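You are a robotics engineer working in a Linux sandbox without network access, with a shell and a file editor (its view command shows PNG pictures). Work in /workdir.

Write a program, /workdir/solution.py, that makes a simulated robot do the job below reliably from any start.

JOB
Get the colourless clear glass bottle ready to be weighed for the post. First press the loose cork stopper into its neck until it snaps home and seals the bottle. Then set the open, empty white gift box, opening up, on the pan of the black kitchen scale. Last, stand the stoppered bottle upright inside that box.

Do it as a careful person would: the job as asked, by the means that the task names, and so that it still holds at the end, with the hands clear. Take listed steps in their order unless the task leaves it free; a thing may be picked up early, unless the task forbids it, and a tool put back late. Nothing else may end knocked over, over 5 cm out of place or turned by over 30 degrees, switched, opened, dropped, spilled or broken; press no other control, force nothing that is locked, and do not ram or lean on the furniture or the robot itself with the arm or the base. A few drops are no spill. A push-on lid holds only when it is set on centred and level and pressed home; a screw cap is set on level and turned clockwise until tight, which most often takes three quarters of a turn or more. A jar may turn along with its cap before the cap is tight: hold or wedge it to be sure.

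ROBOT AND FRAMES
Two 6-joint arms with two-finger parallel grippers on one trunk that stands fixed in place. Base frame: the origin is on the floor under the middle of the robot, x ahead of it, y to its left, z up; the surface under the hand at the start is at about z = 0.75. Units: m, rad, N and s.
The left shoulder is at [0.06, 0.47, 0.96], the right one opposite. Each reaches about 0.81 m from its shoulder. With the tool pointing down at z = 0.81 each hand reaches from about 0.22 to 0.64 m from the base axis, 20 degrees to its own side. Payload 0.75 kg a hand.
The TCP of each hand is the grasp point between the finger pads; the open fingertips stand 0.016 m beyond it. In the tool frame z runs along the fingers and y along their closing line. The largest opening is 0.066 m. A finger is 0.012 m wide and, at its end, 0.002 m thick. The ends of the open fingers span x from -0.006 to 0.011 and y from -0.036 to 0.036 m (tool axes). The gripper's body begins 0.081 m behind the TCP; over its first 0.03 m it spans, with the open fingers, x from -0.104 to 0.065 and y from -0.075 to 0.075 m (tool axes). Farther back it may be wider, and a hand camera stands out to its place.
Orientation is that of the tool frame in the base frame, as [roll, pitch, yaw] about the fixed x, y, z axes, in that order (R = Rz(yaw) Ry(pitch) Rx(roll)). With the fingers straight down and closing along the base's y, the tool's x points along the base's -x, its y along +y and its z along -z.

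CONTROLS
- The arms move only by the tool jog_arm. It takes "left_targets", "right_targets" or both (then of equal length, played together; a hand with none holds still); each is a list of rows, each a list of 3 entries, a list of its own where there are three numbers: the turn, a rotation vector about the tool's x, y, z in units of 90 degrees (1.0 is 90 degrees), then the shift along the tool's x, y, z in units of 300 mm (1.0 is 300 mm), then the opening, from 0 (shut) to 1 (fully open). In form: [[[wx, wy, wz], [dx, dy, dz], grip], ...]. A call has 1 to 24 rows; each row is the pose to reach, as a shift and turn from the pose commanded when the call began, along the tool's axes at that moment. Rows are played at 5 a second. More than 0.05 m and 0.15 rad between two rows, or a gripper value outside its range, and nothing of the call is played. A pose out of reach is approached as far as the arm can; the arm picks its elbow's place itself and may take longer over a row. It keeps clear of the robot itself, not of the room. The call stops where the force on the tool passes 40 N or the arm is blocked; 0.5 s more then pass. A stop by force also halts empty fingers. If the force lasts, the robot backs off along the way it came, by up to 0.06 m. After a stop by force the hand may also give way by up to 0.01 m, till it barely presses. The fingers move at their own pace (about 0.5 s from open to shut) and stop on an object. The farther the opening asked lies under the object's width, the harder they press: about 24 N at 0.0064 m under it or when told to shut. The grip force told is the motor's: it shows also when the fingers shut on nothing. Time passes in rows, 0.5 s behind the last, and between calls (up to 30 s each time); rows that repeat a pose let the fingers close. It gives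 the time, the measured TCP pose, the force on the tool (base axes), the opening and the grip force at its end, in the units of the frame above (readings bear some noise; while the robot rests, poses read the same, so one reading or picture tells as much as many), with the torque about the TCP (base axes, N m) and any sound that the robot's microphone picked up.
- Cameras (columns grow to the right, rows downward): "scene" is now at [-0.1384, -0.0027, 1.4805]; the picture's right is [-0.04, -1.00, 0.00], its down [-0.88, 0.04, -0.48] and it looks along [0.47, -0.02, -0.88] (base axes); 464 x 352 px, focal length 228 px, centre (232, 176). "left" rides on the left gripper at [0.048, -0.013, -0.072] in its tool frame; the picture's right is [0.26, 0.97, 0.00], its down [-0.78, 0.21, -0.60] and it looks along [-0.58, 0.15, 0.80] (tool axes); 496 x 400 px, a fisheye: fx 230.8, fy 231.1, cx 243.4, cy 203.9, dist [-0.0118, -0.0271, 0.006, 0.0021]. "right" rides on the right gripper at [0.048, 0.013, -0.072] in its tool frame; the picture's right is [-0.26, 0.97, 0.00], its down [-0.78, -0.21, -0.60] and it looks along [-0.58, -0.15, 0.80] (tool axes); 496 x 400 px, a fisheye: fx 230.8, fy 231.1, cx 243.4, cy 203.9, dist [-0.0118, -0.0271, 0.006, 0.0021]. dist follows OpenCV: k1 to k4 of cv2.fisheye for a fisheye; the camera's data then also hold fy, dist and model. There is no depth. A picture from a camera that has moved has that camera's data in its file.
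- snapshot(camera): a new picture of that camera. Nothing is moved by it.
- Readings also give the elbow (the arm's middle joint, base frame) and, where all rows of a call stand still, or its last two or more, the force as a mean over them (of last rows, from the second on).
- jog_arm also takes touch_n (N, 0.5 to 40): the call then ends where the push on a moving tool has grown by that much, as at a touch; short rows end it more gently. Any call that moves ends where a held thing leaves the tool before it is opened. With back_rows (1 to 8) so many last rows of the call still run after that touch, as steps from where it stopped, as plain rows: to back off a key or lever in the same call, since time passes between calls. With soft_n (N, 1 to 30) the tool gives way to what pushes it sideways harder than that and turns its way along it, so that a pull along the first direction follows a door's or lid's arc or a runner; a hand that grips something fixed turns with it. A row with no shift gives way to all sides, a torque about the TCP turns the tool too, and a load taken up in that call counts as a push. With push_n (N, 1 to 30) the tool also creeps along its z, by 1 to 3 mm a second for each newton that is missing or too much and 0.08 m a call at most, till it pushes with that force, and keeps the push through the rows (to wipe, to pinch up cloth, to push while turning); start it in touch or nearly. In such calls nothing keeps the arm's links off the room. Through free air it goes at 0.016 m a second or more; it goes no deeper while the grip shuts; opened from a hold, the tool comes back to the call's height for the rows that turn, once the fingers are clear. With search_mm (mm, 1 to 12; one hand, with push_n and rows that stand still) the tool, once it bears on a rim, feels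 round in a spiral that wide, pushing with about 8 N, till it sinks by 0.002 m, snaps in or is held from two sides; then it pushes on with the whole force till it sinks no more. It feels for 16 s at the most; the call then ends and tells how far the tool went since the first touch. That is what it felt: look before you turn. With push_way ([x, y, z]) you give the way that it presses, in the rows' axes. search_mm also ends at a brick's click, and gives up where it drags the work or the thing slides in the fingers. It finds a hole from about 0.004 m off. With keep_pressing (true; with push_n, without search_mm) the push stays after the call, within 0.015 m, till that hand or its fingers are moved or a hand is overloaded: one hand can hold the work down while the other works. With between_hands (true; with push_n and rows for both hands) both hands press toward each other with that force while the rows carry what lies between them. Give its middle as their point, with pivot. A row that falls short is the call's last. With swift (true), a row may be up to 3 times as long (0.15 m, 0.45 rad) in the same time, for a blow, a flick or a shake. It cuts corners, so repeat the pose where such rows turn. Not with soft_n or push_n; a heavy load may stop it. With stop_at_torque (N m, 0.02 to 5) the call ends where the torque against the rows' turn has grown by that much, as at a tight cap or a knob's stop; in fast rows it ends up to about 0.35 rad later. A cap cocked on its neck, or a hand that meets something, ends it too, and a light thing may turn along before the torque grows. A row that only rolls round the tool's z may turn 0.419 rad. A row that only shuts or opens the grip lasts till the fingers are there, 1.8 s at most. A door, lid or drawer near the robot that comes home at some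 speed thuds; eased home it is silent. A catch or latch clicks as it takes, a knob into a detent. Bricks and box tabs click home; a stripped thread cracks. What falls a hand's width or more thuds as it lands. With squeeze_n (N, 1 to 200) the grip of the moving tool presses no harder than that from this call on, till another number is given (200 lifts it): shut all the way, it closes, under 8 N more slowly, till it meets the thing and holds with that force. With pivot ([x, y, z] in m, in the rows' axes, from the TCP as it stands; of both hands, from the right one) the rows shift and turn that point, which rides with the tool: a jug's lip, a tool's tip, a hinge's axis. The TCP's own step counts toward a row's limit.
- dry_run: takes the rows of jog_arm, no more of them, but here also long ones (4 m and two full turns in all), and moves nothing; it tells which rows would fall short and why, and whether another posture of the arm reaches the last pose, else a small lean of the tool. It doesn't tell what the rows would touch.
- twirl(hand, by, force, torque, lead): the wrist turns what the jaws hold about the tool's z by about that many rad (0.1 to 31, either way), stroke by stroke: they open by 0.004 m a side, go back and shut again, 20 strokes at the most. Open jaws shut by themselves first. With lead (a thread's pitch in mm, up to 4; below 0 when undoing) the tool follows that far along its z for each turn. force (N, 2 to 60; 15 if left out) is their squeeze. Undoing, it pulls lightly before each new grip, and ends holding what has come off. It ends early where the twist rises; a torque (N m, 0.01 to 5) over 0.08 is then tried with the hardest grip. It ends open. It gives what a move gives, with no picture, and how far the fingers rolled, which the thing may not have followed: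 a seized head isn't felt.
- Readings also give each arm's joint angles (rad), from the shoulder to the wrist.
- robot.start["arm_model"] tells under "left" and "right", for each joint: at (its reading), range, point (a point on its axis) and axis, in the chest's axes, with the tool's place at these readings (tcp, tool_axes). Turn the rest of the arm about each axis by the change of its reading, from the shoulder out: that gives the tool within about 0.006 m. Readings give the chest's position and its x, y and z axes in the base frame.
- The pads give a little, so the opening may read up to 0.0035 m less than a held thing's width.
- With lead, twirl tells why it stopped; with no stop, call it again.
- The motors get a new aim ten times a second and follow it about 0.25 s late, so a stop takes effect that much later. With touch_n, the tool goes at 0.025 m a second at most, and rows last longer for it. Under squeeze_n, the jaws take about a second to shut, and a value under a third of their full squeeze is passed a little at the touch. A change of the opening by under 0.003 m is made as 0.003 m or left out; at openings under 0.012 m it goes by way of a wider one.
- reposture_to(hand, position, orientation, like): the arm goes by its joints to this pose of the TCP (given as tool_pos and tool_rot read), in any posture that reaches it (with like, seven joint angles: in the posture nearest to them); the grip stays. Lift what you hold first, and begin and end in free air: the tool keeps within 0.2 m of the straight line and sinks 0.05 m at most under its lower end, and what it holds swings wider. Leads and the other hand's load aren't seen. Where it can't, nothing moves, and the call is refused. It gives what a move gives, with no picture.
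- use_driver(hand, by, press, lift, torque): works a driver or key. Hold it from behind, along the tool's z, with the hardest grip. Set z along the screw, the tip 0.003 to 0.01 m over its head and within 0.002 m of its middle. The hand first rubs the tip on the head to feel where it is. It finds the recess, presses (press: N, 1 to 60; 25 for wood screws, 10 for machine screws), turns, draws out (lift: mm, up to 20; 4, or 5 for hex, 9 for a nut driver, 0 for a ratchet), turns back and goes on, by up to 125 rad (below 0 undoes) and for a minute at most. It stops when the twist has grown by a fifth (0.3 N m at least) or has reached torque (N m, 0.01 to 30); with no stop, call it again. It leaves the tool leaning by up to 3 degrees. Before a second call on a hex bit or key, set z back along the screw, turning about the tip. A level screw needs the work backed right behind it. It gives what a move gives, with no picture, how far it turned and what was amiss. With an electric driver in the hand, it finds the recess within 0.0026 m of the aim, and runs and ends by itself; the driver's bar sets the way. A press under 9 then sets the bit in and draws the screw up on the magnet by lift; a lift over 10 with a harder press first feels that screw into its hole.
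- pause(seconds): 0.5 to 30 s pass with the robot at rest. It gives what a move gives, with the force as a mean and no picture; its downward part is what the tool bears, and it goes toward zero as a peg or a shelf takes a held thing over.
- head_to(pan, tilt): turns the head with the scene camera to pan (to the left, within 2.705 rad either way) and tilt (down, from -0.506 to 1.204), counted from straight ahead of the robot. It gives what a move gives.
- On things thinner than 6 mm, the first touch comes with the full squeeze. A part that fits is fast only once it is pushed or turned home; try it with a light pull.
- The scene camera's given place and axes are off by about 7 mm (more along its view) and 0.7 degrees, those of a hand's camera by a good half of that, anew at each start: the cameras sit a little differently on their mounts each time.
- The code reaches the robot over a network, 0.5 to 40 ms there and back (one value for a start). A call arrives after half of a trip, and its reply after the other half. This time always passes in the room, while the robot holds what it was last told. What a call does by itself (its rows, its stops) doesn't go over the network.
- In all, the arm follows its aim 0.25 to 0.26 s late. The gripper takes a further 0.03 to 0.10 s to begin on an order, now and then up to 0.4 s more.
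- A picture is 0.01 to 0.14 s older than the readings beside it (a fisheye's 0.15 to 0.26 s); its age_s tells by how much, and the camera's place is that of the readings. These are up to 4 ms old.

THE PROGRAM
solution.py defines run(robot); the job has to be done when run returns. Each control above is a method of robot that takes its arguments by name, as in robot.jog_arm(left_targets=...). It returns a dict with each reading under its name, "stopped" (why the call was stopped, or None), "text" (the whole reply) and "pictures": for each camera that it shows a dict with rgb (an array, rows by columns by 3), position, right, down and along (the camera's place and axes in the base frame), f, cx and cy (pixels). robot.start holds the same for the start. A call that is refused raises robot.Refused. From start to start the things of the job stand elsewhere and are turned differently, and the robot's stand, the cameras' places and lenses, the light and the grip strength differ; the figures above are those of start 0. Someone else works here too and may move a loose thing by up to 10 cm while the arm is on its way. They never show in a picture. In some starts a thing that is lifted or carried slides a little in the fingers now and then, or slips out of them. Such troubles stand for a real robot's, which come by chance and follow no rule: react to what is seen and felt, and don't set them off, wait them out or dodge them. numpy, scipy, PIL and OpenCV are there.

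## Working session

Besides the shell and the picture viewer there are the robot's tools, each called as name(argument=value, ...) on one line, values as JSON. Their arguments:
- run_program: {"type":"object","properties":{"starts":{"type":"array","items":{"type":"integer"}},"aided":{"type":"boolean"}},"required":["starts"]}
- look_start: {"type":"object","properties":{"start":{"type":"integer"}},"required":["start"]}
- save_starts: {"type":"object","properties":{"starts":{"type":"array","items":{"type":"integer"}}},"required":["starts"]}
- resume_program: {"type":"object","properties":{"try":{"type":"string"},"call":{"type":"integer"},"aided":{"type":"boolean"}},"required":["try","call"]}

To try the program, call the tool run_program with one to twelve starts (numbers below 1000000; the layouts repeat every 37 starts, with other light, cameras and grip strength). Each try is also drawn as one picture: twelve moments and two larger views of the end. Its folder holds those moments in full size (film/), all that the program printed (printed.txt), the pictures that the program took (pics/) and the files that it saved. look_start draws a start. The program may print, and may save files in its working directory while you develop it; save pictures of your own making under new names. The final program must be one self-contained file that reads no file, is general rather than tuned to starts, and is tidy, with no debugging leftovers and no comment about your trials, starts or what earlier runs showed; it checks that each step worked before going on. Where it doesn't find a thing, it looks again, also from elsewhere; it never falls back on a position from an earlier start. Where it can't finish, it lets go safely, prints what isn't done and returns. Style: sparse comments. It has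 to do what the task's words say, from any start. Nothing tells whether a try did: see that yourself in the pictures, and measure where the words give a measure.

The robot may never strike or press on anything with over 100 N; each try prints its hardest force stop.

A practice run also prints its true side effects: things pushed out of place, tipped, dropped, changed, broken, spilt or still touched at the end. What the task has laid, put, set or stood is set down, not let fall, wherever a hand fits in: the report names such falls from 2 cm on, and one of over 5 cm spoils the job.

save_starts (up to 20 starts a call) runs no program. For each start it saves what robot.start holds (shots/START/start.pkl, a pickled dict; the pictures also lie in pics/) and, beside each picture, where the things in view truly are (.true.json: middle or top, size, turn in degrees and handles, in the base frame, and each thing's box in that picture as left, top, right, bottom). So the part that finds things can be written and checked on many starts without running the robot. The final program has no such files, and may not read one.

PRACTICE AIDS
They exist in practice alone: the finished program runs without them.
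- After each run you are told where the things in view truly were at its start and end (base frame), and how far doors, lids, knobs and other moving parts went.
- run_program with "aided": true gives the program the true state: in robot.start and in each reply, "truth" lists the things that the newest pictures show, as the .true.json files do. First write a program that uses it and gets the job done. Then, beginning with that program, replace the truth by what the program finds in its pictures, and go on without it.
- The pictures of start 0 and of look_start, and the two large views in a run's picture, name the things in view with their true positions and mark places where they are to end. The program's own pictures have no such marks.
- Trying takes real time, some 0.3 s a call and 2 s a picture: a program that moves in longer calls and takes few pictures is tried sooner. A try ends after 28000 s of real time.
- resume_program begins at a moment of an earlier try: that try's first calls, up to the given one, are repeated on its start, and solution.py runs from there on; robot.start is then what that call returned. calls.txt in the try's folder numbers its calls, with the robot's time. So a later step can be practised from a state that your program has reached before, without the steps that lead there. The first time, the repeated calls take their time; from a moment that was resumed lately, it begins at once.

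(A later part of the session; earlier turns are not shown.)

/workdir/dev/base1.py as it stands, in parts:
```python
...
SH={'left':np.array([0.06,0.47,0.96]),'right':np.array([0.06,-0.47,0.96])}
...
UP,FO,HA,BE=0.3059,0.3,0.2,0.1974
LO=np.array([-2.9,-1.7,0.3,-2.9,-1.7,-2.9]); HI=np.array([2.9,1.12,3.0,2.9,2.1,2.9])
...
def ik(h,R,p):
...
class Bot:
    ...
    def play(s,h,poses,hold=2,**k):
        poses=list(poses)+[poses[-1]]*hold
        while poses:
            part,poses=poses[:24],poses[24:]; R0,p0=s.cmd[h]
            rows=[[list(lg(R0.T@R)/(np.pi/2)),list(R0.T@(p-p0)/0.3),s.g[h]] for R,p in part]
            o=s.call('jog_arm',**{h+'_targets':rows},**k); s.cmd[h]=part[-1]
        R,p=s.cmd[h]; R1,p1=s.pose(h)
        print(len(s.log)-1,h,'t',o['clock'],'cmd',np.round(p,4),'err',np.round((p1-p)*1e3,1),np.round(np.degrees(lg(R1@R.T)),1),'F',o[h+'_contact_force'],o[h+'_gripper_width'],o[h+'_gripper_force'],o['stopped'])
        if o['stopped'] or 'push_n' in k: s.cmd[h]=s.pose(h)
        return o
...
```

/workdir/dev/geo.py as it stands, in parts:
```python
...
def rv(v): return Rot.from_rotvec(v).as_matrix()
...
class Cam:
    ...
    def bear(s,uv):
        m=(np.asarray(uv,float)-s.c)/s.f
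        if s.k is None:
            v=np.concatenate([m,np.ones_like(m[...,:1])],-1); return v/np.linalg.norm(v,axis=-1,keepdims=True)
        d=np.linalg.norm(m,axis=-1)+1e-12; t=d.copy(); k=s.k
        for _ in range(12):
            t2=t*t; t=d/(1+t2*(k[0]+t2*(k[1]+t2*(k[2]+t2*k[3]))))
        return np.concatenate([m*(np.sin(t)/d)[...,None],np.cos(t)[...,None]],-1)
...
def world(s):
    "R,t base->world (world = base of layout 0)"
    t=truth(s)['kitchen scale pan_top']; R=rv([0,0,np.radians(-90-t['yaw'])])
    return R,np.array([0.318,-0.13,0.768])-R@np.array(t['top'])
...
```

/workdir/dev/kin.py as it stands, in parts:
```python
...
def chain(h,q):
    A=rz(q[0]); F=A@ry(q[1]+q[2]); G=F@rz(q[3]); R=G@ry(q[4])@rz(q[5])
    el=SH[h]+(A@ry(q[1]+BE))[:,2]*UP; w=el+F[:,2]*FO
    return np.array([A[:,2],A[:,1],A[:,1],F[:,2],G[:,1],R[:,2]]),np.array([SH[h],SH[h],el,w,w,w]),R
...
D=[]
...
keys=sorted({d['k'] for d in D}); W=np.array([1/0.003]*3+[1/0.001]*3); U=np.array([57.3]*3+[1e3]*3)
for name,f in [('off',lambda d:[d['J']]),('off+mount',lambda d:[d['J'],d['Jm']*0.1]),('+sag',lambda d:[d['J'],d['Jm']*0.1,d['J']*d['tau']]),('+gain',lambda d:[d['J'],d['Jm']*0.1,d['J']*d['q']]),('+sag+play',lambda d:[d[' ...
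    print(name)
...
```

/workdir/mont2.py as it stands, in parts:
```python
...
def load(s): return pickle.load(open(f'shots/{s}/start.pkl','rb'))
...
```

```bash
cd /workdir
mkdir -p src; cat > src/10_geometry.py <<'E'
"""Cork the clear bottle, set the gift box on the scale and stand the bottle in the box."""
import itertools

import cv2
import numpy as np
from scipy.optimize import least_squares
from scipy.spatial.transform import Rotation

TABLE = 0.75
HANDS = ("left", "right")
SIDE = {"left": 1, "right": -1}
SHOULDER = {hand: np.array([0.06, 0.47 * SIDE[hand], 0.96]) for hand in HANDS}
UPPER_ARM, FOREARM, HAND_LENGTH, ELBOW_KINK = 0.3058, 0.3, 0.2, 0.196
JOINT_MIN = np.array([-2.9, -1.7, 0.35, -2.8, 0.25, -2.85])
JOINT_MAX = np.array([2.9, 1.1, 3.0, 2.8, 2.08, 2.85])
FULL_OPENING = 0.066
Z = np.array([0.0, 0.0, 1.0])


# Geometry. A pose is a 4x4 matrix in the base frame.

def turn(vector):
    return cv2.Rodrigues(np.asarray(vector, float))[0]


def turn_vector(matrix):
    return Rotation.from_matrix(matrix).as_rotvec()


def turn_y(angle):
    return turn([0, angle, 0])


def turn_z(angle):
    return turn([0, 0, angle])


def make_pose(rotation, position):
    pose = np.eye(4)
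    pose[:3, :3], pose[:3, 3] = rotation, position
    return pose


def shifted(pose, shift):
    return make_pose(pose[:3, :3], pose[:3, 3] + shift)


def transform(pose, points):
    return np.asarray(points) @ pose[:3, :3].T + pose[:3, 3]


def unit(vectors):
    return vectors / (np.linalg.norm(vectors, axis=-1, keepdims=True) + 1e-12)


def elbow_of(hand, q):
    return SHOULDER[hand] + UPPER_ARM * (turn_z(q[0]) @ turn_y(q[1] + ELBOW_KINK))[:, 2]


def forward(hand, q):
    forearm = turn_z(q[0]) @ turn_y(q[1] + q[2])
    tool = forearm @ turn_z(q[3]) @ turn_y(q[4]) @ turn_z(q[5])
    return make_pose(tool, elbow_of(hand, q) + FOREARM * forearm[:, 2] + HAND_LENGTH * tool[:, 2])


def inverse(hand, pose):
    """Elbow-up joint angles for a tool pose, or None where the arm is too short."""
    wrist = pose[:3, 3] - HAND_LENGTH * pose[:3, 2] - SHOULDER[hand]
    reach = np.linalg.norm(wrist)
    if not 0.1 < reach < UPPER_ARM + FOREARM:
        return None
    swing = np.arctan2(wrist[1], wrist[0])
    rise = np.arccos((UPPER_ARM ** 2 + reach ** 2 - FOREARM ** 2) / (2 * UPPER_ARM * reach))
    shoulder = np.arccos(wrist[2] / reach) - rise - ELBOW_KINK
    elbow = np.arccos((reach ** 2 - UPPER_ARM ** 2 - FOREARM ** 2) / (2 * UPPER_ARM * FOREARM)) + ELBOW_KINK
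    rest = (turn_z(swing) @ turn_y(shoulder + elbow)).T @ pose[:3, :3]
    return np.array([swing, shoulder, elbow, np.arctan2(rest[1, 2], rest[0, 2]),
                     np.arccos(np.clip(rest[2, 2], -1, 1)), np.arctan2(rest[2, 1], -rest[2, 0])])


E
cat > src/20_views.py <<'E'
# Pictures and self-calibration.

class View:
    """One picture with its lens and the pose of its camera."""

    def __init__(self, camera, picture, joints):
        self.camera, self.joints, self.rgb = camera, joints, np.asarray(picture["rgb"])
        axes = np.array([picture["right"], picture["down"], picture["along"]], float).T
        self.pose = self.read_pose = make_pose(Rotation.from_matrix(axes).as_matrix(), picture["position"])
        self.focal = np.array([picture["f"], picture.get("fy", picture["f"])])
        self.centre = np.array([picture["cx"], picture["cy"]]) - 0.5
        self.lens = np.r_[picture["dist"][::-1], 1.0] if picture.get("model") == "fisheye" else None

    def project(self, points):
        local = (points - self.pose[:3, 3]) @ self.pose[:3, :3]
        if self.lens is None:
            return local[..., :2] / np.maximum(local[..., 2:], 1e-3) * self.focal + self.centre
        angle = np.arctan2(np.hypot(local[..., 0], local[..., 1]), local[..., 2])
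        radius = angle * np.polyval(self.lens, angle ** 2)
        return unit(local[..., :2]) * radius[..., None] * self.focal + self.centre

    def bearings(self, pixels):
        flat = (pixels - self.centre) / self.focal
        radius = np.linalg.norm(flat, axis=-1, keepdims=True)
        angle = np.arctan(radius)
        if self.lens is not None:
            for _ in range(8):
                angle = radius / np.polyval(self.lens, angle ** 2)
        return np.concatenate([unit(flat) * np.sin(angle), np.cos(angle)], -1)


class Calibration:
    """Zero offsets of the joints and mounting errors of the cameras."""

    JOINT_SPREAD = [0.02, 0.015, 0.015, 0.04, 0.03, 0.05]
    SPREAD = np.array(2 * JOINT_SPREAD + 2 * ([0.005] * 3 + [0.003] * 3) + [0.008] * 3 + [0.006] * 3)

    def __init__(self, values=None):
        values = np.zeros((5, 6)) if values is None else values.reshape(5, 6)
        self.offsets = dict(zip(HANDS, values[:2]))
        self.mounts = {camera: make_pose(turn(v[:3]), v[3:]) for camera, v in zip(HANDS + ("scene",), values[2:])}

    def correction(self, hand, q):
        return forward(hand, q + self.offsets[hand]) @ np.linalg.inv(forward(hand, q))

    def camera_pose(self, view):
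        pose = view.read_pose @ self.mounts[view.camera]
        return pose if view.camera == "scene" else self.correction(view.camera, view.joints) @ pose


def features(view):
    grey = cv2.resize(cv2.cvtColor(view.rgb, cv2.COLOR_RGB2GRAY), None, fx=2, fy=2, interpolation=cv2.INTER_CUBIC)
    mask = cv2.resize(cv2.erode(view.free, np.ones((9, 9), np.uint8)), None, fx=2, fy=2)
    points, descriptors = cv2.SIFT_create(2000, contrastThreshold=0.015).detectAndCompute(grey, mask)
    fine = np.array([point.size < 20 for point in points])
    pixels = np.array([point.pt for point in points]) / 2 - 0.375
    return view.bearings(pixels[fine]), np.sqrt(descriptors / descriptors.sum(1, keepdims=True))[fine]


def match_features(views):
    """For each match the two views' numbers and the two bearings."""
    found = [features(view) for view in views]
    pairs, bearings = [], []
    for i, j in itertools.combinations(range(len(views)), 2):
        likeness = found[i][1] @ found[j][1].T
        rows, partner = np.arange(len(likeness)), likeness.argmax(1)
        best = likeness[rows, partner]
        mutual = likeness.max(0)[partner] <= best
        likeness[rows, partner] = 0
        good = mutual & (1 - best < 0.55 * (1 - likeness.max(1)))
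        pairs += [(i, j)] * good.sum()
        bearings.append(np.stack([found[i][0][good], found[j][0][partner[good]]], 1))
    return np.array(pairs), np.concatenate(bearings)


def calibrate(views):
    """Fit the calibration so that matched rays meet, and those on the table meet at its height."""
    pairs, bearings = match_features(views)

    def meeting(values, chosen):
        calibration = Calibration(values * Calibration.SPREAD)
        poses = np.array([calibration.camera_pose(view) for view in views])[pairs[chosen]]
        a, b = np.einsum("nkij,nkj->kni", poses[:, :, :3, :3], bearings[chosen])
        base = poses[:, 1, :3, 3] - poses[:, 0, :3, 3]
        normal, across_a, across_b = np.cross(a, b), np.cross(base, a), np.cross(base, b)
        miss = (base * normal).sum(1) / np.sqrt((across_a ** 2 + across_b ** 2).sum(1) + 1e-12)
        parallax = np.linalg.norm(normal, axis=1) + 1e-9
        depth = (across_b * normal).sum(1) / parallax ** 2
        return miss, poses[:, 0, 2, 3] + depth * a[:, 2] - TABLE, parallax, depth

    def residuals(values, chosen, on_table, noise):
        miss, height, parallax, depth = meeting(values, chosen)
        errors = np.r_[miss, 0.3 * (height * parallax / depth)[on_table]] / noise
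        return np.r_[0.3 * np.sign(errors) * np.sqrt(np.log1p(errors ** 2)), values]

    values = np.zeros(30)
    for noise in (0.03, 0.008, 0.003, 0.002, 0.002):
        miss, height, parallax, depth = meeting(values, slice(None))
        chosen = (np.abs(miss) < 4 * noise) & (depth > 0.1)
        level = np.inf
        if noise < 0.003:
            levels = np.arange(-0.008, 0.008, 0.0005)
            level = max(levels, key=lambda z: np.sum(chosen & (parallax > 0.25) & (np.abs(height - z) < 0.001)))
        on_table = ((np.abs(height - level) < 0.0015) & (parallax > 0.25))[chosen]
        values = least_squares(residuals, values, args=(chosen, on_table, noise), max_nfev=8).x
    return Calibration(values * Calibration.SPREAD), chosen.mean()


E
cat > dev/tcal.py <<'E'
import sys,pickle,time; sys.path.insert(0,'dev')
import geo
for f in ('10_geometry','20_views'): exec(open(f'src/{f}.py').read())
np.set_printoptions(precision=2,suppress=True,linewidth=200)
M=pickle.load(open('dev/map2.pkl','rb'))
def Q(h,o): return np.delete(o[h+'_joint angles'],2)*(np.array([-1,1,1,-1,1,-1]) if h=='left' else 1)
for s in (2,21,17):
    V=[]
    for n,k,o in pickle.load(open(f'runs/004_start{s}/log.pkl','rb'))[1:]:
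        if 'clock' in o: last=o
        for n,p in o['pictures'].items(): V.append(View(n,p,None if n=='scene' else Q(n,last)))
    W=np.linalg.inv(make_pose(*geo.world(s)))
    for v,m in zip(V,[m for m in M['V'] if m[0]==s and m[6] is not None]): v.true=W@make_pose(m[2],m[3])
    for c in ('left','right','scene'):
        vs=[v for v in V if v.camera==c]
        mx=np.percentile([v.rgb.max(2) for v in vs[:8]],70,axis=0)
        for v in vs: v.free=(mx>100).astype(np.uint8) if c!='scene' else np.ones(mx.shape,np.uint8)
    for sel in ([0,1,2,3,4,6,7],[8,9,10,12,13,14,22]):
        use=[V[0]]+[[v for v in V if v.camera==h][i] for h in HANDS for i in sel]
        t=time.time(); cal,fr=calibrate(use); print(s,round(time.time()-t,1),fr)
        for c in ('left','right','scene'):
            E=np.array([np.r_[turn_vector(cal.camera_pose(v)[:3,:3]@v.true[:3,:3].T)*57.3,(cal.camera_pose(v)-v.true)[:3,3]*1e3] for v in V if v.camera==c])
            print('  ',c,E.mean(0),E.std(0),cal.mounts[c][:3,3]*1e3)
E
python3 dev/tcal.py
```

```text
2 7.4 0.8041628959276018
   left [ 0.21 -0.21  0.45 -3.41 -0.43  1.17] [0.1  0.07 0.09 0.79 1.01 0.92] [-0.72 -3.64  4.94]
   right [ 0.04 -0.02  0.27 -0.36  0.96  1.69] [0.1  0.07 0.06 0.69 1.02 1.02] [-1.61  0.65  8.68]
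   scene [-0.02 -0.14  0.25 -1.17 -0.04 -1.29] [0. 0. 0. 0. 0. 0.] [ 1.58  3.79 -4.68]
2 7.0 0.782411230388109
   left [ 0.31 -0.12  0.43 -1.96  0.05  1.54] [0.09 0.08 0.06 0.7  1.34 0.93] [-0.4  -3.23  3.55]
   right [ 0.03 -0.04  0.2   1.88  1.65  0.89] [0.09 0.06 0.06 0.81 1.16 0.7 ] [-1.54  0.45  8.8 ]
   scene [-0.03 -0.18  0.21  1.66  1.09 -3.43] [0. 0. 0. 0. 0. 0.] [ 0.46  2.73 -1.29]
21 7.0 0.8512310886977158
   left [-0.01 -0.14  0.03  4.43 -0.68  0.8 ] [0.04 0.08 0.05 0.68 0.52 0.75] [ 0.46 -0.59 -0.69]
   right [ 0.05 -0.15 -0.    4.36 -2.76  0.89] [0.14 0.11 0.07 0.77 1.47 0.96] [-1.38  3.    0.26]
   scene [ 0.02 -0.2   0.12  2.01 -3.32 -0.29] [0. 0. 0. 0. 0. 0.] [ 4.86  2.57 -2.27]
21 6.1 0.7709483793517407
   left [-0.08 -0.26 -0.06  4.19 -0.95  0.84] [0.06 0.09 0.05 0.65 0.39 0.93] [ 0.41 -0.28 -0.41]
   right [-0.02 -0.3  -0.01  4.13 -3.79  0.26] [0.1  0.12 0.04 0.91 1.56 0.85] [-2.41  1.64  1.08]
   scene [-0.09 -0.28  0.09  0.9  -3.54 -0.89] [0. 0. 0. 0. 0. 0.] [ 5.07  3.82 -2.43]
17 6.4 0.8054317844260556
   left [-0.01  0.09  0.32  7.43  0.31  3.05] [0.06 0.11 0.06 0.88 0.85 1.07] [ 1.5  -0.05  3.3 ]
   right [ 0.04  0.    0.33  9.69 -0.84  0.94] [0.05 0.08 0.05 0.76 0.97 1.02] [2.82 0.25 1.71]
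   scene [-0.15 -0.15  0.1   5.72  3.78 -0.95] [0. 0. 0. 0. 0. 0.] [ 5.67 -8.27 -2.26]
17 6.7 0.7924528301886793
   left [0.03 0.02 0.27 7.14 0.15 0.66] [0.04 0.09 0.05 0.87 0.59 1.15] [ 1.92 -1.2   5.46]
   right [ 0.05  0.07  0.25  9.41 -1.41  0.96] [0.08 0.09 0.05 0.59 1.04 0.92] [2.58 0.59 1.94]
   scene [-0.17 -0.1   0.04  6.54  3.65 -1.54] [0. 0. 0. 0. 0. 0.] [ 5.79 -8.6  -1.3 ]
```

```bash
cd /workdir; cat > dev/kin2.py <<'E'
s=open('dev/kin.py').read(); exec(s[:s.index("for name,f in")])
for d in D:
    h=d['k'][1]; ax,pt,Rt=chain(h,d['q']); cam=pt[3]+Rt@[0.048,-0.013*(1 if h=='left' else -1),0.128]
    tr=lambda v:np.r_[0,0,0,v][:,None]; ro=lambda a,p:np.r_[a,np.cross(a,cam-p)][:,None]
    u=(pt[2]-pt[1])/UP
    d['B']=dict(base=np.hstack([tr(v) for v in np.eye(3)])*0.1,btilt=np.hstack([ro(v,pt[0]) for v in np.eye(3)[:2]])*0.2,len=np.hstack([tr(u),tr(ax[3])])*0.05,sag=(d['J']*d['tau'])[:,1:5],sag2=(d['J']*d['tau'])[:,1:3],
       twist=np.hstack([ro(np.cross(ax[0],ax[1]),pt[0]),ro(u,pt[2]),ro(np.cross(u,ax[1]),pt[2]),ro(np.cross(ax[2],ax[3]),pt[2]),ro(np.cross(ax[3],ax[4]),pt[3]),ro(np.cross(ax[4],ax[5]),pt[3])])*0.2,gain=d['J']*d['q'])
def fit(names,show=False):
    out=[]
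    for k in keys:
        dd=[d for d in D if d['k']==k]; A=np.vstack([np.hstack([d['J'],d['Jm']*0.1]+[d['B'][n] for n in names])*W[:,None] for d in dd]); y=np.concatenate([d['e']*W for d in dd])
        x=np.linalg.solve(A.T@A+np.eye(A.shape[1])/0.04**2,A.T@y); r=(y-A@x).reshape(-1,6)/W*U; out.append(r)
        if show: print('   ',k,x[:6]*57.3,x[6:9]*5.73,x[9:12]*100,x[12:]*100)
    print(names,np.vstack(out).std(0))
W=np.array([1/0.001]*3+[1/0.0005]*3)
fit([])
for n in D[0]['B']: fit([n])
for n in D[0]['B']: fit(['base',n])
fit(['base','sag2'],True); fit(['base','sag','len','btilt'],True);fit(list(D[0]['B']))
E
python3 dev/kin2.py
```

```text
[] [0.1  0.12 0.09 0.91 1.21 1.31]
['base'] [0.08 0.09 0.07 0.56 0.78 1.01]
['btilt'] [0.08 0.09 0.06 0.73 1.04 1.18]
['len'] [0.09 0.11 0.08 0.87 1.16 1.01]
['sag'] [0.11 0.1  0.08 0.89 1.2  1.11]
['sag2'] [0.11 0.11 0.08 0.89 1.21 1.12]
['twist'] [0.08 0.08 0.07 0.76 1.01 1.24]
['gain'] [0.1  0.11 0.08 0.74 1.13 1.06]
['base', 'base'] [0.08 0.09 0.07 0.56 0.78 1.01]
['base', 'btilt'] [0.05 0.07 0.05 0.5  0.72 0.95]
['base', 'len'] [0.08 0.09 0.07 0.53 0.72 0.98]
['base', 'sag'] [0.08 0.08 0.07 0.54 0.76 0.94]
['base', 'sag2'] [0.08 0.09 0.07 0.54 0.77 0.97]
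['base', 'twist'] [0.07 0.07 0.05 0.51 0.64 0.97]
['base', 'gain'] [0.07 0.08 0.06 0.5  0.76 0.97]
    (2, 'left') [ 0.75 -0.19  0.67 -2.91  1.63  3.61] [ 0.12 -0.4   1.1 ] [0.56 0.01 5.32] [ 4.69 -2.36 -6.17 -0.   -0.18]
    (2, 'right') [-0.61  0.29 -0.68  2.33 -0.33 -1.14] [ 0.04  0.55 -1.14] [-6.26 -3.7   5.7 ] [-3.39 -2.51 -2.02  0.02  0.27]
    (17, 'left') [ 0.47  0.26 -0.63 -1.11 -0.39 -0.36] [-0.09  0.22 -1.75] [-2.56  1.03  3.91] [-6.48  2.84 -2.04  0.03  0.04]
    (17, 'right') [ 0.2  -0.14  0.18 -0.44 -1.74 -0.93] [-0.06 -0.12 -1.22] [-1.56  2.01 -2.09] [-8.1   5.11 -1.46  0.02 -0.22]
    (21, 'left') [ 0.57 -0.06  0.3  -1.43 -1.22  0.74] [ 0.19 -0.09 -0.56] [ 0.39  0.09 -2.57] [-4.99  0.24 -1.64  0.03 -0.11]
    (21, 'right') [ 1.01 -0.65  0.8  -2.98 -0.34  3.39] [ 0.04  0.27 -0.12] [-0.96 -1.46 -5.02] [ 1.32  3.81 -6.1  -0.03 -0.29]
['base', 'sag2'] [0.08 0.09 0.07 0.54 0.77 0.97]
    (2, 'left') [ 0.75 -0.09 -0.08 -2.72  1.62  3.57] [ 0.02 -0.43  1.17] [0.56 0.07 5.8 ] [ 3.39 -2.88 -5.54  0.01  0.1   0.75 -0.29  1.34 -0.84 -2.2   1.67]
    (2, 'right') [-0.6   0.31 -0.92  2.44 -0.17 -1.11] [ 0.04  0.53 -1.15] [-6.48 -3.37  5.32] [-2.3  -2.75 -2.18  0.01  0.36  0.32 -0.76 -0.85 -1.51 -1.01 -0.33]
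    (17, 'left') [ 0.37  0.6  -0.51 -1.22 -0.19 -0.84] [-0.08  0.21 -1.38] [-2.49  1.42  4.01] [-4.32  3.32 -3.98 -0.03  0.06  0.19 -1.33  3.02 -3.02 -0.2  -2.48]
    (17, 'right') [ 0.2  -0.28  0.57 -0.35 -1.88 -0.97] [-0.08 -0.05 -1.16] [-1.53  1.94 -2.7 ] [-7.85  4.95 -0.35  0.01 -0.39 -0.36  0.21 -2.11 -0.13 -2.19  1.  ]
    (21, 'left') [ 0.56 -0.01 -0.41 -1.43 -1.03  0.56] [ 0.18 -0.09 -0.37] [ 0.29  0.2  -2.41] [-4.79  0.33 -1.93  0.02  0.19  0.1  -1.08  0.55 -0.86 -0.23 -0.35]
    (21, 'right') [ 0.91 -1.16 -0.48 -3.18 -0.37  3.24] [ 0.08  0.18 -0.08] [-1.45 -1.92 -5.18] [-1.64  4.69 -1.3   0.03  0.1  -0.23 -0.44 -5.92 -0.85 -3.08  7.18]
['base', 'sag', 'len', 'btilt'] [0.05 0.06 0.05 0.48 0.67 0.87]
['base', 'btilt', 'len', 'sag', 'sag2', 'twist', 'gain'] [0.05 0.05 0.05 0.4  0.52 0.72]
```

```bash
cd /workdir; cat > dev/tips.py <<'E'
import sys,pickle,time; sys.path.insert(0,'dev')
for f in ('10_geometry','20_views'): exec(open(f'src/{f}.py').read())
np.set_printoptions(precision=1,suppress=True,linewidth=200)
def tool(o,h): return make_pose(Rotation.from_euler('xyz',o[h+'_tool_rot']).as_matrix(),o[h+'_tool_pos'])
tiles=[]
for h in HANDS:
  for sg in (-1,1):
    P=[];row=[]
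    for s in range(40):
        o=pickle.load(open(f'shots/{s}/start.pkl','rb')); v=View(h,o['pictures'][h],None); T=tool(o,h); v.pose=np.linalg.inv(T)@v.pose
        u=np.round(v.project(np.array([0.006,0.033*sg,0.016]))).astype(int)
        c=cv2.resize(v.rgb[u[1]-25:u[1]+25,u[0]-25:u[0]+25],None,fx=4,fy=4,interpolation=cv2.INTER_CUBIC)
        m=(c[...,0]<115).astype(np.uint8); n,l,st,_=cv2.connectedComponentsWithStats(m); ys,xs=np.nonzero(l==1+st[1:,4].argmax())
        i=np.argmax(-ys-0.4*sg*xs)
        if ys[i]>8 and 8<xs[i]<192 and c[max(0,ys[i]-12),xs[i],0]>140: P.append(u-25+(np.array([xs[i],ys[i]])+.5)/4-.5); cv2.circle(c,(int(xs[i]),int(ys[i])),3,(0,255,0),1)
        if s<9: row.append(c[...,::-1])
    P=np.array(P); d=v.bearings(P.mean(0))@v.pose[:3,:3].T; p=v.pose[:3,3]
    print(h,sg,len(P),u,P.mean(0),P.std(0),'at z=.016',(p+d*(0.016-p[2])/d[2])*1e3,'at y',(p+d*(0.033*sg-p[1])/d[1])*1e3); tiles.append(np.hstack(row))
cv2.imwrite('v/a.png',cv2.resize(np.vstack(tiles),None,fx=.7,fy=.7))
E
python3 dev/tips.py
```

```text
left -1 36 [170 147] [170.2 141.9] [6.7 5.5] at z=.016 [  8.4 -33.1  16. ] at y [  8.5 -33.   15.8]
left 1 38 [313 180] [318.5 176.1] [7.3 6. ] at z=.016 [ 8.9 34.5 16. ] at y [10.2 33.  13.1]
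right -1 40 [170 181] [167.5 177.2] [6.3 6. ] at z=.016 [  8.4 -33.   16. ] at y [  8.4 -33.   16. ]
right 1 35 [313 147] [316.9 141.3] [7.2 5.9] at z=.016 [ 8.5 35.3 16. ] at y [12.8 33.   6.6]
```

View /workdir/v/a.png

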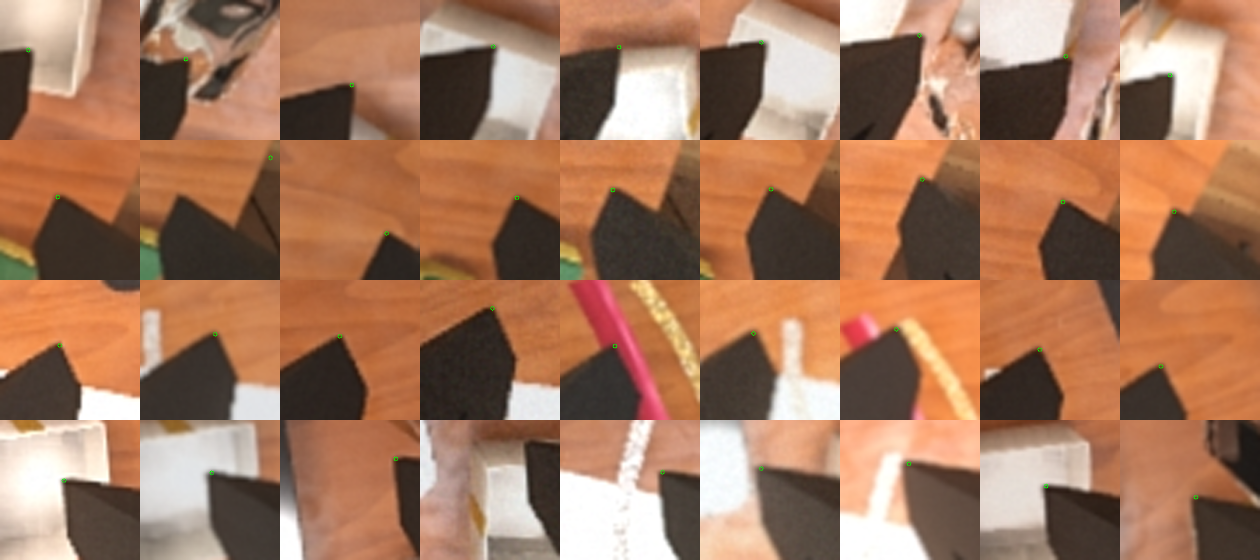

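```bash
cd /workdir; cat > dev/stiff.py <<'E'
import sys; sys.path.insert(0,'dev')
s=open('dev/kin.py').read(); exec(s[:s.index("D=[]")])
for st in (2,21,17):
  L=pickle.load(open(f'runs/004_start{st}/log.pkl','rb'))
  for h in SH:
    o=L[0][2]; R=Rot.from_euler('xyz',o[h+'_tool_rot']).as_matrix(); p=np.array(o[h+'_tool_pos']); E=[];T=[];F=[]
    for n,k,o in L[1:]:
        if h+'_targets' not in k: continue
        w,d,g=k[h+'_targets'][-1]; p=p+R@np.array(d)*.3; R=R@rv(np.array(w)*np.pi/2)
        LO[:]=-9;HI[:]=9
        qc=ik(h,R,p); q=ik(h,Rot.from_euler('xyz',o[h+'_tool_rot']).as_matrix(),np.array(o[h+'_tool_pos']))
        if q is None or qc is None: continue
        ax,pt,Rt=chain(h,q); tau=np.cross(ax,o[h+'_tool_pos']-pt)@o[h+'_contact_force']+ax@o[h+'_torque']
        F.append((q[2],np.linalg.norm(o[h+'_contact_force'])))
        if q[2]>0.8: E.append(q-qc);T.append(tau)
    E,T,F=map(np.array,(E,T,F))
    print(st,h,'Kp',T.std(0)/E.std(0),'corr',np.array([np.corrcoef(E[:,j],T[:,j])[0,1] for j in range(6)]),'\n   fric',np.percentile(abs(T),90,axis=0),'mean e',E.mean(0)*57.3,'band',(np.percentile(E,92,axis=0)-np.percentile(E,8,axis=0))/2*57.3)
    print('  ',F[np.argsort(F[:,0])][:7].round(1).tolist())
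E
python3 dev/stiff.py; python3 - <<'E'
import sys,pickle; sys.path.insert(0,'/workdir/dev')
from geo import *
for s,uv in ((0,[(94/3,583/3),(1290/3,540/3)]),):
    o=pickle.load(open(f'/workdir/shots/{s}/start.pkl','rb')); a=Cam(o['pictures']['scene']); b=Cam(o['pictures']['left'])
    M=pickle.load(open('/workdir/dev/map2.pkl','rb'))['V']; a.R,a.p=M[0][2:4]; b.R,b.p=M[2][2:4]
    r1=a.R@a.bear(np.array(uv[0])-.33); r2=b.R@b.bear(np.array([1333,350])/3-.33)
    t=np.linalg.lstsq(np.c_[r1,-r2],b.p-a.p,rcond=None)[0]; print('platform corner',a.p+r1*t[0],b.p+r2*t[1])
E
```

```text
2 left Kp [142.9  101.38 593.14  24.63 407.09   8.67] corr [ 0.34 -0.17  0.82  0.42 -0.22 -0.  ] 
   fric [0.73 2.05 4.72 0.26 3.32 0.07] mean e [ 0.18  0.38  0.06 -0.5   0.1   0.4 ] band [0.19 0.88 0.44 0.51 0.37 0.36]
   [[0.3, 7.3], [0.4, 19.6], [0.7, 28.6], [0.8, 26.8], [0.9, 24.9], [1.0, 3.0], [1.0, 20.7]]
2 right Kp [122.92 102.47 607.15  18.75 628.67   6.14] corr [-0.09 -0.7   0.83  0.27 -0.2   0.18] 
   fric [0.81 2.16 6.13 0.37 4.1  0.08] mean e [-0.28  0.42  0.14  0.81  0.11 -0.66] band [0.3  0.97 0.53 0.84 0.34 0.73]
   [[0.7, 31.6], [0.7, 33.0], [0.8, 24.3], [0.8, 30.6], [0.9, 25.6], [1.0, 17.8], [1.1, 19.6]]
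21 left Kp [106.76 109.94 594.63  41.94 493.64   7.76] corr [ 0.23 -0.19  0.7  -0.1   0.11  0.1 ] 
   fric [0.59 2.25 5.02 0.32 3.59 0.06] mean e [ 0.16  0.39 -0.04 -0.4   0.14  0.3 ] band [0.27 0.9  0.47 0.35 0.36 0.35]
   [[0.5, 31.3], [0.5, 30.7], [0.7, 29.2], [0.8, 21.2], [0.9, 28.2], [1.0, 21.9], [1.0, 24.6]]
21 right Kp [ 78.53  66.28 535.11  24.61 508.14   5.04] corr [-0.05 -0.41  0.66  0.07 -0.13  0.3 ] 
   fric [0.66 1.97 5.13 0.34 3.52 0.06] mean e [-0.3   0.08  0.17  0.64 -0.02 -0.48] band [0.31 1.08 0.46 0.56 0.34 0.6 ]
   [[0.3, 8.8], [0.4, 26.3], [0.7, 26.5], [0.8, 18.6], [0.8, 15.3], [0.9, 22.5], [1.0, 21.2]]
17 left Kp [140.2  106.43 607.63  27.88 391.83   6.5 ] corr [0.29 0.08 0.77 0.07 0.05 0.2 ] 
   fric [0.71 2.19 4.53 0.28 3.   0.08] mean e [-0.02  0.09  0.14 -0.21 -0.08 -0.08] band [0.28 0.78 0.4  0.48 0.34 0.64]
   [[0.7, 18.8], [0.7, 13.3], [0.9, 22.7], [1.0, 21.3], [1.1, 23.6], [1.2, 16.0], [1.3, 7.4]]
17 right Kp [157.19  91.92 754.68  25.11 690.45   7.  ] corr [ 0.01 -0.36  0.71 -0.27  0.15  0.39] 
   fric [0.83 2.52 6.1  0.29 4.77 0.08] mean e [-0.25  0.34  0.17  0.65 -0.08 -0.43] band [0.26 1.09 0.44 0.63 0.38 0.48]
   [[0.6, 32.0], [0.7, 34.4], [0.8, 27.0], [0.8, 28.6], [0.9, 26.6], [0.9, 25.3], [1.0, 22.7]]
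platform corner [0.17025826 0.59555853 0.84027419] [0.17037118 0.59589076 0.84064101]
```

```bash
cd /workdir
python3 - <<'E'
s=open('/workdir/src/20_views.py').read()
a=s.index('class Calibration'); b=s.index('def features')
s=s[:a]+'''class Calibration:
    """Zero offsets of the joints, and mounting errors of the arms and the cameras."""

    SPREAD = np.array(2 * [[0.015, 0.01, 0.012, 0.04, 0.03, 0.04]]
                      + 2 * [[0.004, 0.004, 0.001, 0.004, 0.004, 0.004]]
                      + 2 * [[0.005, 0.005, 0.005, 0.003, 0.003, 0.004]]
                      + [[0.008, 0.008, 0.008, 0.005, 0.005, 0.007]])

    def __init__(self, values=np.zeros(42)):
        values = values.reshape(7, 6) * self.SPREAD
        errors = [make_pose(turn(row[:3]), row[3:]) for row in values[2:]]
        self.offsets = dict(zip(HANDS, values))
        self.bases = {hand: shifted(error, SHOULDER[hand] - error[:3, :3] @ SHOULDER[hand])
                      for hand, error in zip(HANDS, errors)}
        self.mounts = dict(zip(HANDS + ("scene",), errors[2:]))

    def correction(self, hand, q):
        return self.bases[hand] @ forward(hand, q + self.offsets[hand]) @ np.linalg.inv(forward(hand, q))

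    def camera_pose(self, view):
        pose = view.read_pose @ self.mounts[view.camera]
        return pose if view.camera == "scene" else self.correction(view.camera, view.joints) @ pose

    def as_read(self, hand, pose):
        q = inverse(hand, np.linalg.inv(self.bases[hand]) @ pose)
        if q is None:
            raise Trouble(f"a pose is out of the {hand} arm's reach")
        return forward(hand, q - self.offsets[hand])


def find_fingers(views):
    """What stays dark in all pictures of a hand camera: the mask of the rest, and the fingertips' bearings."""
    red = np.sort([view.rgb[..., 0] for view in views], axis=0)[-2].astype(np.float32)
    limit = 0.5 * (np.percentile(red[150:300, 60:440], 20) + np.median(red[40:120, 150:350]))
    free = cv2.morphologyEx((red > limit).astype(np.uint8), cv2.MORPH_OPEN, np.ones((11, 11), np.uint8))
    tips = []
    for tip in FINGERTIPS:
        corner = np.round(views[0].project(transform(views[0].tool, tip))).astype(int) - 30
        patch = cv2.resize(red[corner[1]:, corner[0]:][:60, :60], None, fx=4, fy=4, interpolation=cv2.INTER_CUBIC)
        _, labels, stats, _ = cv2.connectedComponentsWithStats((patch < limit).astype(np.uint8))
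        pixels = np.argwhere(labels == 1 + stats[1:, cv2.CC_STAT_AREA].argmax())[:, ::-1]
        end = pixels[np.argmin(pixels @ [0.4 * np.sign(tip[1]), 1])]
        tips.append(views[0].bearings(corner + (end + 0.5) / 4 - 0.5))
    return free, np.array(tips)


'''+s[b:]
s=s.replace('def __init__(self, camera, picture, joints):\n        self.camera, self.joints, self.rgb = camera, joints, np.asarray(picture["rgb"])',
'def __init__(self, camera, picture, tool=None):\n        self.camera, self.tool, self.rgb = camera, tool, np.asarray(picture["rgb"])\n        self.joints = None if tool is None else inverse(camera, tool)\n        self.free = np.ones(self.rgb.shape[:2], np.uint8)')
s=s.replace('''def calibrate(views):
    """Fit the calibration so that matched rays meet, and those on the table meet at its height."""
    pairs, bearings = match_features(views)

    def meeting(values, chosen):
        calibration = Calibration(values * Calibration.SPREAD)
''','''def calibrate(views, tips):
    """Fit the calibration so that matched rays meet, the table is level and the fingertips are where seen."""
    pairs, bearings = match_features(views)
    on_tool = {view.camera: np.linalg.inv(view.tool) @ view.read_pose for view in views if view.camera in HANDS}

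    def meeting(calibration, chosen):
''')
s=s.replace('''        miss, height, parallax, depth = meeting(values, chosen)
''','''        calibration = Calibration(values)
        miss, height, parallax, depth = meeting(calibration, chosen)
        fingers = [unit(transform(np.linalg.inv(on_tool[hand] @ calibration.mounts[hand]), FINGERTIPS)) - tips[hand]
                   for hand in HANDS]
''').replace("np.log1p(errors ** 2)), values]","np.log1p(errors ** 2)), np.ravel(fingers) / 0.002, values]").replace("np.zeros(30)","np.zeros(42)").replace("meeting(values, slice(None))","meeting(Calibration(values), slice(None))").replace("Calibration(values * Calibration.SPREAD), chosen","Calibration(values), chosen")
open('/workdir/src/20_views.py','w').write(s)
s=open('/workdir/src/10_geometry.py').read()
s=s.replace('''Z = np.array([0.0, 0.0, 1.0])
''','''FINGERTIPS = np.array([[0.0085, -0.0337, 0.016], [0.0085, 0.0337, 0.016]])
Z = np.array([0.0, 0.0, 1.0])


class Trouble(Exception):
    """A step did not work out."""
''').replace("[-2.9, -1.7, 0.35, -2.8, 0.25, -2.85]","[-2.9, -1.7, 0.55, -2.8, 0.2, -2.8]").replace("[2.9, 1.1, 3.0, 2.8, 2.08, 2.85]","[2.9, 1.1, 3.0, 2.8, 2.08, 2.8]")
s+='''def hand_pose(point, heading, tilt, roll=0.0, depth=0.0):
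    """The tool leaning toward a heading, with the point between its pads, this deep behind the TCP."""
    rotation = turn_z(heading) @ turn_y(np.pi - tilt) @ turn_z(roll)
    return make_pose(rotation, point - rotation @ [0.0025, 0, -depth])


def outward(hand, point):
    return np.arctan2(point[1] - SHOULDER[hand][1], point[0] - SHOULDER[hand][0])


def gap(a, b):
    """Distance and angle between two poses."""
    return np.linalg.norm(a[:3, 3] - b[:3, 3]), np.arccos(np.clip(((a * b)[:3, :3].sum() - 1) / 2, -1, 1))


def straight(a, b, step):
    distance, angle = gap(a, b)
    count = 1 + int(max(distance, 0.33 * angle) / step)
    twist = turn_vector(b[:3, :3] @ a[:3, :3].T)
    return [make_pose(turn(t * twist) @ a[:3, :3], a[:3, 3] + t * (b - a)[:3, 3])
            for t in np.arange(1, count + 1) / count]


def by_joints(hand, a, b):
    count = 1 + int(np.abs(b - a).max() / 0.13)
    while True:
        poses = [forward(hand, q) for q in np.linspace(a, b, count + 1)]
        if (np.max([gap(*pair) for pair in zip(poses, poses[1:])], axis=0) < [0.04, 0.125]).all():
            return poses[1:]
        count += 1 + count // 6


'''
open('/workdir/src/10_geometry.py','w').write(s)
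E
cat > src/40_motion.py <<'E'
# Clearance. An arm is a set of balls (x, y, z, radius); an obstacle is a post (x, y, radius, top).

def arm_balls(hand, pose, q, opening=FULL_OPENING):
    balls = [[0.048, -0.013 * SIDE[hand], -0.078, 0.02], [-0.075, 0, -0.105, 0.036], [-0.045, 0, -0.135, 0.03],
             [0, 0, -0.105, 0.04], [0, 0, -0.15, 0.04], [0, 0, -0.2, 0.06]]
    for side in (-1, 1):
        balls.append([0, 0.048 * side, -0.105, 0.04])
        balls += [[0.002, side * (opening / 2 + out), z, radius] for out, z, radius in
                  ((0, 0.008, 0.008), (0.003, -0.015, 0.012), (0.01, -0.04, 0.018), (0.018, -0.065, 0.024))]
    balls = np.array(balls)
    balls[:, :3] = transform(pose, balls[:, :3])
    forearm = np.linspace(pose[:3, 3] - HAND_LENGTH * pose[:3, 2], elbow_of(hand, q), 7)[1:]
    return np.r_[balls, np.c_[forearm, np.full(6, 0.052)]]


def post_distance(balls, posts):
    posts = np.reshape(posts, (-1, 4))
    aside = np.linalg.norm(balls[:, None, :2] - posts[:, :2], axis=2) - posts[:, 2]
    above = balls[:, None, 2] - posts[:, 3]
    return (np.hypot(np.maximum(aside, 0), np.maximum(above, 0)) - balls[:, 3:]).min(initial=1.0)


def clearance(hand, pose, posts, opening=FULL_OPENING, other_arm=None, slack=0.0):
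    """Least distance of the arm from the obstacles; below zero also where it cannot take the pose."""
    q = inverse(hand, pose)
    if q is None or (q < JOINT_MIN - 2 * slack).any() or (q > JOINT_MAX + slack).any():
        return -1.0
    balls = arm_balls(hand, pose, q, opening)
    if (balls[:, 2] - balls[:, 3]).min() < TABLE + 0.003:
        return -1.0
    stand = np.hypot(np.maximum(balls[:, 0] - STAND_FRONT, 0), np.maximum(balls[:, 2] - STAND_TOP, 0))
    least = min(post_distance(balls, posts), (stand - balls[:, 3]).min())
    if other_arm is not None:
        apart = np.linalg.norm(balls[:, None, :3] - other_arm[:, :3], axis=2) - balls[:, 3:] - other_arm[:, 3]
        least = min(least, apart.min() - 0.01)
    return least


class Rig:
    """The robot, moved and read in the calibrated frame."""

    def __init__(self, robot):
        self.robot, self.reading = robot, robot.start
        self.calibration = Calibration()
        self.commanded = {hand: self.read_pose(hand) for hand in HANDS}
        self.opening = dict.fromkeys(HANDS, FULL_OPENING)
        self.free = {}
        self.heard = ""

    def read_pose(self, hand):
        rotation = Rotation.from_euler("xyz", self.reading[f"{hand}_tool_rot"]).as_matrix()
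        return make_pose(rotation, self.reading[f"{hand}_tool_pos"])

    def joints(self, hand):
        return np.delete(self.reading[f"{hand}_joint angles"], 2) * np.where([1, 0, 0, 1, 0, 1], -SIDE[hand], 1)

    def tool(self, hand):
        return self.calibration.correction(hand, self.joints(hand)) @ self.read_pose(hand)

    def width(self, hand):
        return self.reading[f"{hand}_gripper_width"]

    def other_arm(self, hand):
        other = OTHER[hand]
        return arm_balls(other, self.tool(other), self.joints(other))

    def look(self, camera):
        picture = self.robot.snapshot(camera=camera)["pictures"][camera]
        view = View(camera, picture, self.read_pose(camera) if camera in HANDS else None)
        view.pose = self.calibration.camera_pose(view)
        view.free = self.free.get(camera, view.free)
        return view

    def play(self, hand, poses, hold=0, **options):
        """Command these poses, given as the motors read them, one a row."""
        poses = poses + poses[-1:] * hold
        for first in range(0, len(poses), 24):
            part = poses[first:first + 24]
            steps = np.linalg.inv(self.commanded[hand]) @ np.array(part)
            rows = [[(turn_vector(step[:3, :3]) / (np.pi / 2)).tolist(), (step[:3, 3] / 0.3).tolist(),
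                     self.opening[hand] / FULL_OPENING] for step in steps]
            self.reading = self.robot.jog_arm(**{f"{hand}_targets": rows}, **options)
            self.commanded[hand] = part[-1]
            self.heard += self.reading["text"]
            if self.reading["stopped"] or "out of reach" in self.reading["text"]:
                self.commanded[hand] = self.read_pose(hand)
                raise Trouble(f"the {hand} arm was stopped ({self.reading['stopped'] or 'out of reach'})")

    def glide(self, hand, pose, step=0.02, hold=0):
        """Move straight, keeping the lead that the command has over the soft joints."""
        now, goal, command = self.read_pose(hand), self.calibration.as_read(hand, pose), self.commanded[hand]
        twist = turn(turn_vector(goal[:3, :3] @ now[:3, :3].T))
        aim = make_pose(twist @ command[:3, :3], (command + goal - now)[:3, 3])
        self.play(hand, straight(command, aim, step), hold)

    def settle(self, hand, pose, step=0.02, within=0.0015):
        for _ in range(6):
            self.glide(hand, pose, step)
            if np.linalg.norm((self.tool(hand) - pose)[:3, 3] * [1, 1, 0.6]) < within:
                break

    def rest(self, hand):
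        self.play(hand, [self.commanded[hand]])

    def grip(self, hand, opening, **options):
        self.opening[hand] = opening
        self.play(hand, [self.commanded[hand]], hold=2, **options)

    def travel(self, hand, pose, posts=()):
        """Go by the joints, round the obstacles."""
        start, goal = self.joints(hand), inverse(hand, self.calibration.as_read(hand, pose))
        other_arm = self.other_arm(hand)

        def room(q):
            tool = self.calibration.correction(hand, q) @ forward(hand, q)
            load = np.r_[tool[:3, 3] + 0.015 * tool[:3, 2], 0.025][None]
            return min(clearance(hand, tool, posts, self.width(hand), other_arm, slack=0.15),
                       post_distance(load, posts), tool[2, 3] - TABLE - 0.06)

        ends = [(forward(hand, q)[:3, 3], room(q) - 0.004) for q in (start, goal)]

        def clear(a, b):
            for q in np.linspace(a, b, 3 + int(np.abs((b - a) * [3, 3, 3, 1, 1, 1]).max() / 0.12))[1:]:
                here = forward(hand, q)[:3, 3]
                if room(q) < min([0.035] + [least + 0.1 * np.linalg.norm(here - end) for end, least in ends]):
                    return False
            return True

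        rng = np.random.default_rng(0)
        vias = start + rng.random((1500, 1)) * (goal - start) + rng.normal(0, 0.6, (1500, 6)) * rng.random((1500, 1))
        vias = sorted(vias, key=lambda q: sum(np.linalg.norm((q - end) * [2, 2, 2, 1, 1, 0.5]) for end in (start, goal)))
        for via in [(start + goal) / 2] + vias:
            if room(via) > 0 and clear(start, via) and clear(via, goal):
                path = by_joints(hand, start, via) + by_joints(hand, via, goal)
                return self.play(hand, straight(self.commanded[hand], path[0], 0.045) + path[1:], hold=3)
        raise Trouble(f"no clear way for the {hand} arm")

    def park(self, hand, posts=()):
        self.travel(hand, survey_pose(hand, SURVEY[-1]), posts)

    def survey(self, posts=()):
        """Pictures of the table from all round."""
        for hand in HANDS:
            self.park(hand, posts)
        views = []
        for hand, stop in itertools.product(HANDS, SURVEY):
            self.travel(hand, survey_pose(hand, stop), posts)
            views.append(self.look(hand))
        return views + [self.look("scene")]

    def calibrate(self, views):
        tips = {}
        for hand in HANDS:
            self.free[hand], tips[hand] = find_fingers([view for view in views if view.camera == hand])
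        for view in views:
            view.free = self.free.get(view.camera, view.free)
        self.calibration, agreement = calibrate(views, tips)
        for view in views:
            view.pose = self.calibration.camera_pose(view)
        if agreement < 0.5:
            raise Trouble("the cameras' pictures do not agree")


def survey_pose(hand, stop):
    x, y, z, heading, tilt, roll = stop
    side = SIDE[hand]
    return hand_pose(np.array([x, side * y, z]), *np.radians([side * heading, tilt, side * roll]))


E
python3 - <<'E'
s=open('/workdir/src/10_geometry.py').read()
s=s.replace('''Z = np.array([0.0, 0.0, 1.0])
''','''STAND_FRONT, STAND_TOP = 0.17, 0.85
Z = np.array([0.0, 0.0, 1.0])

# x, y, z, heading, tilt and roll of the left hand, mirrored for the right; the last is the parking pose.
SURVEY = [(0.27, 0.28, 1.14, -50, 38, 0), (0.22, 0.10, 1.14, -30, 25, 0), (0.31, 0.17, 1.14, 5, 8, 0),
          (0.42, 0.06, 1.17, -60, 45, 130), (0.45, 0.16, 1.13, -25, 12, 0), (0.52, 0.22, 1.13, -125, 15, 0),
          (0.40, 0.36, 1.13, -75, 28, 0)]
''').replace('SIDE = {','OTHER = {"left": "right", "right": "left"}\nSIDE = {')
open('/workdir/src/10_geometry.py','w').write(s)
for f in ('10_geometry','20_views','40_motion'): exec(open(f'/workdir/src/{f}.py').read())
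np.set_printoptions(precision=2,suppress=True)
for st in SURVEY: print(inverse('left',survey_pose('left',st)),clearance('left',survey_pose('left',st),[(0.4,0,1,1.04)]))
E
```

```text
[-0.63 -0.63  2.   -0.16  1.13  0.26] 0.08600374470880912
[-1.31 -0.04  1.41  0.3   1.46 -0.77] 0.08496084683457683
[-0.93  0.1   1.18  0.12  1.79 -0.99] 0.08414744200054725
[-0.79  0.19  1.16 -0.21  1.04  2.57] 0.0982406037378214
[-0.69  0.46  0.68  0.05  1.8  -0.24] 0.07427877503953817
None -1.0
[-0.07 -0.13  1.56 -0.46  1.55  1.21] 0.07517115503852145
```

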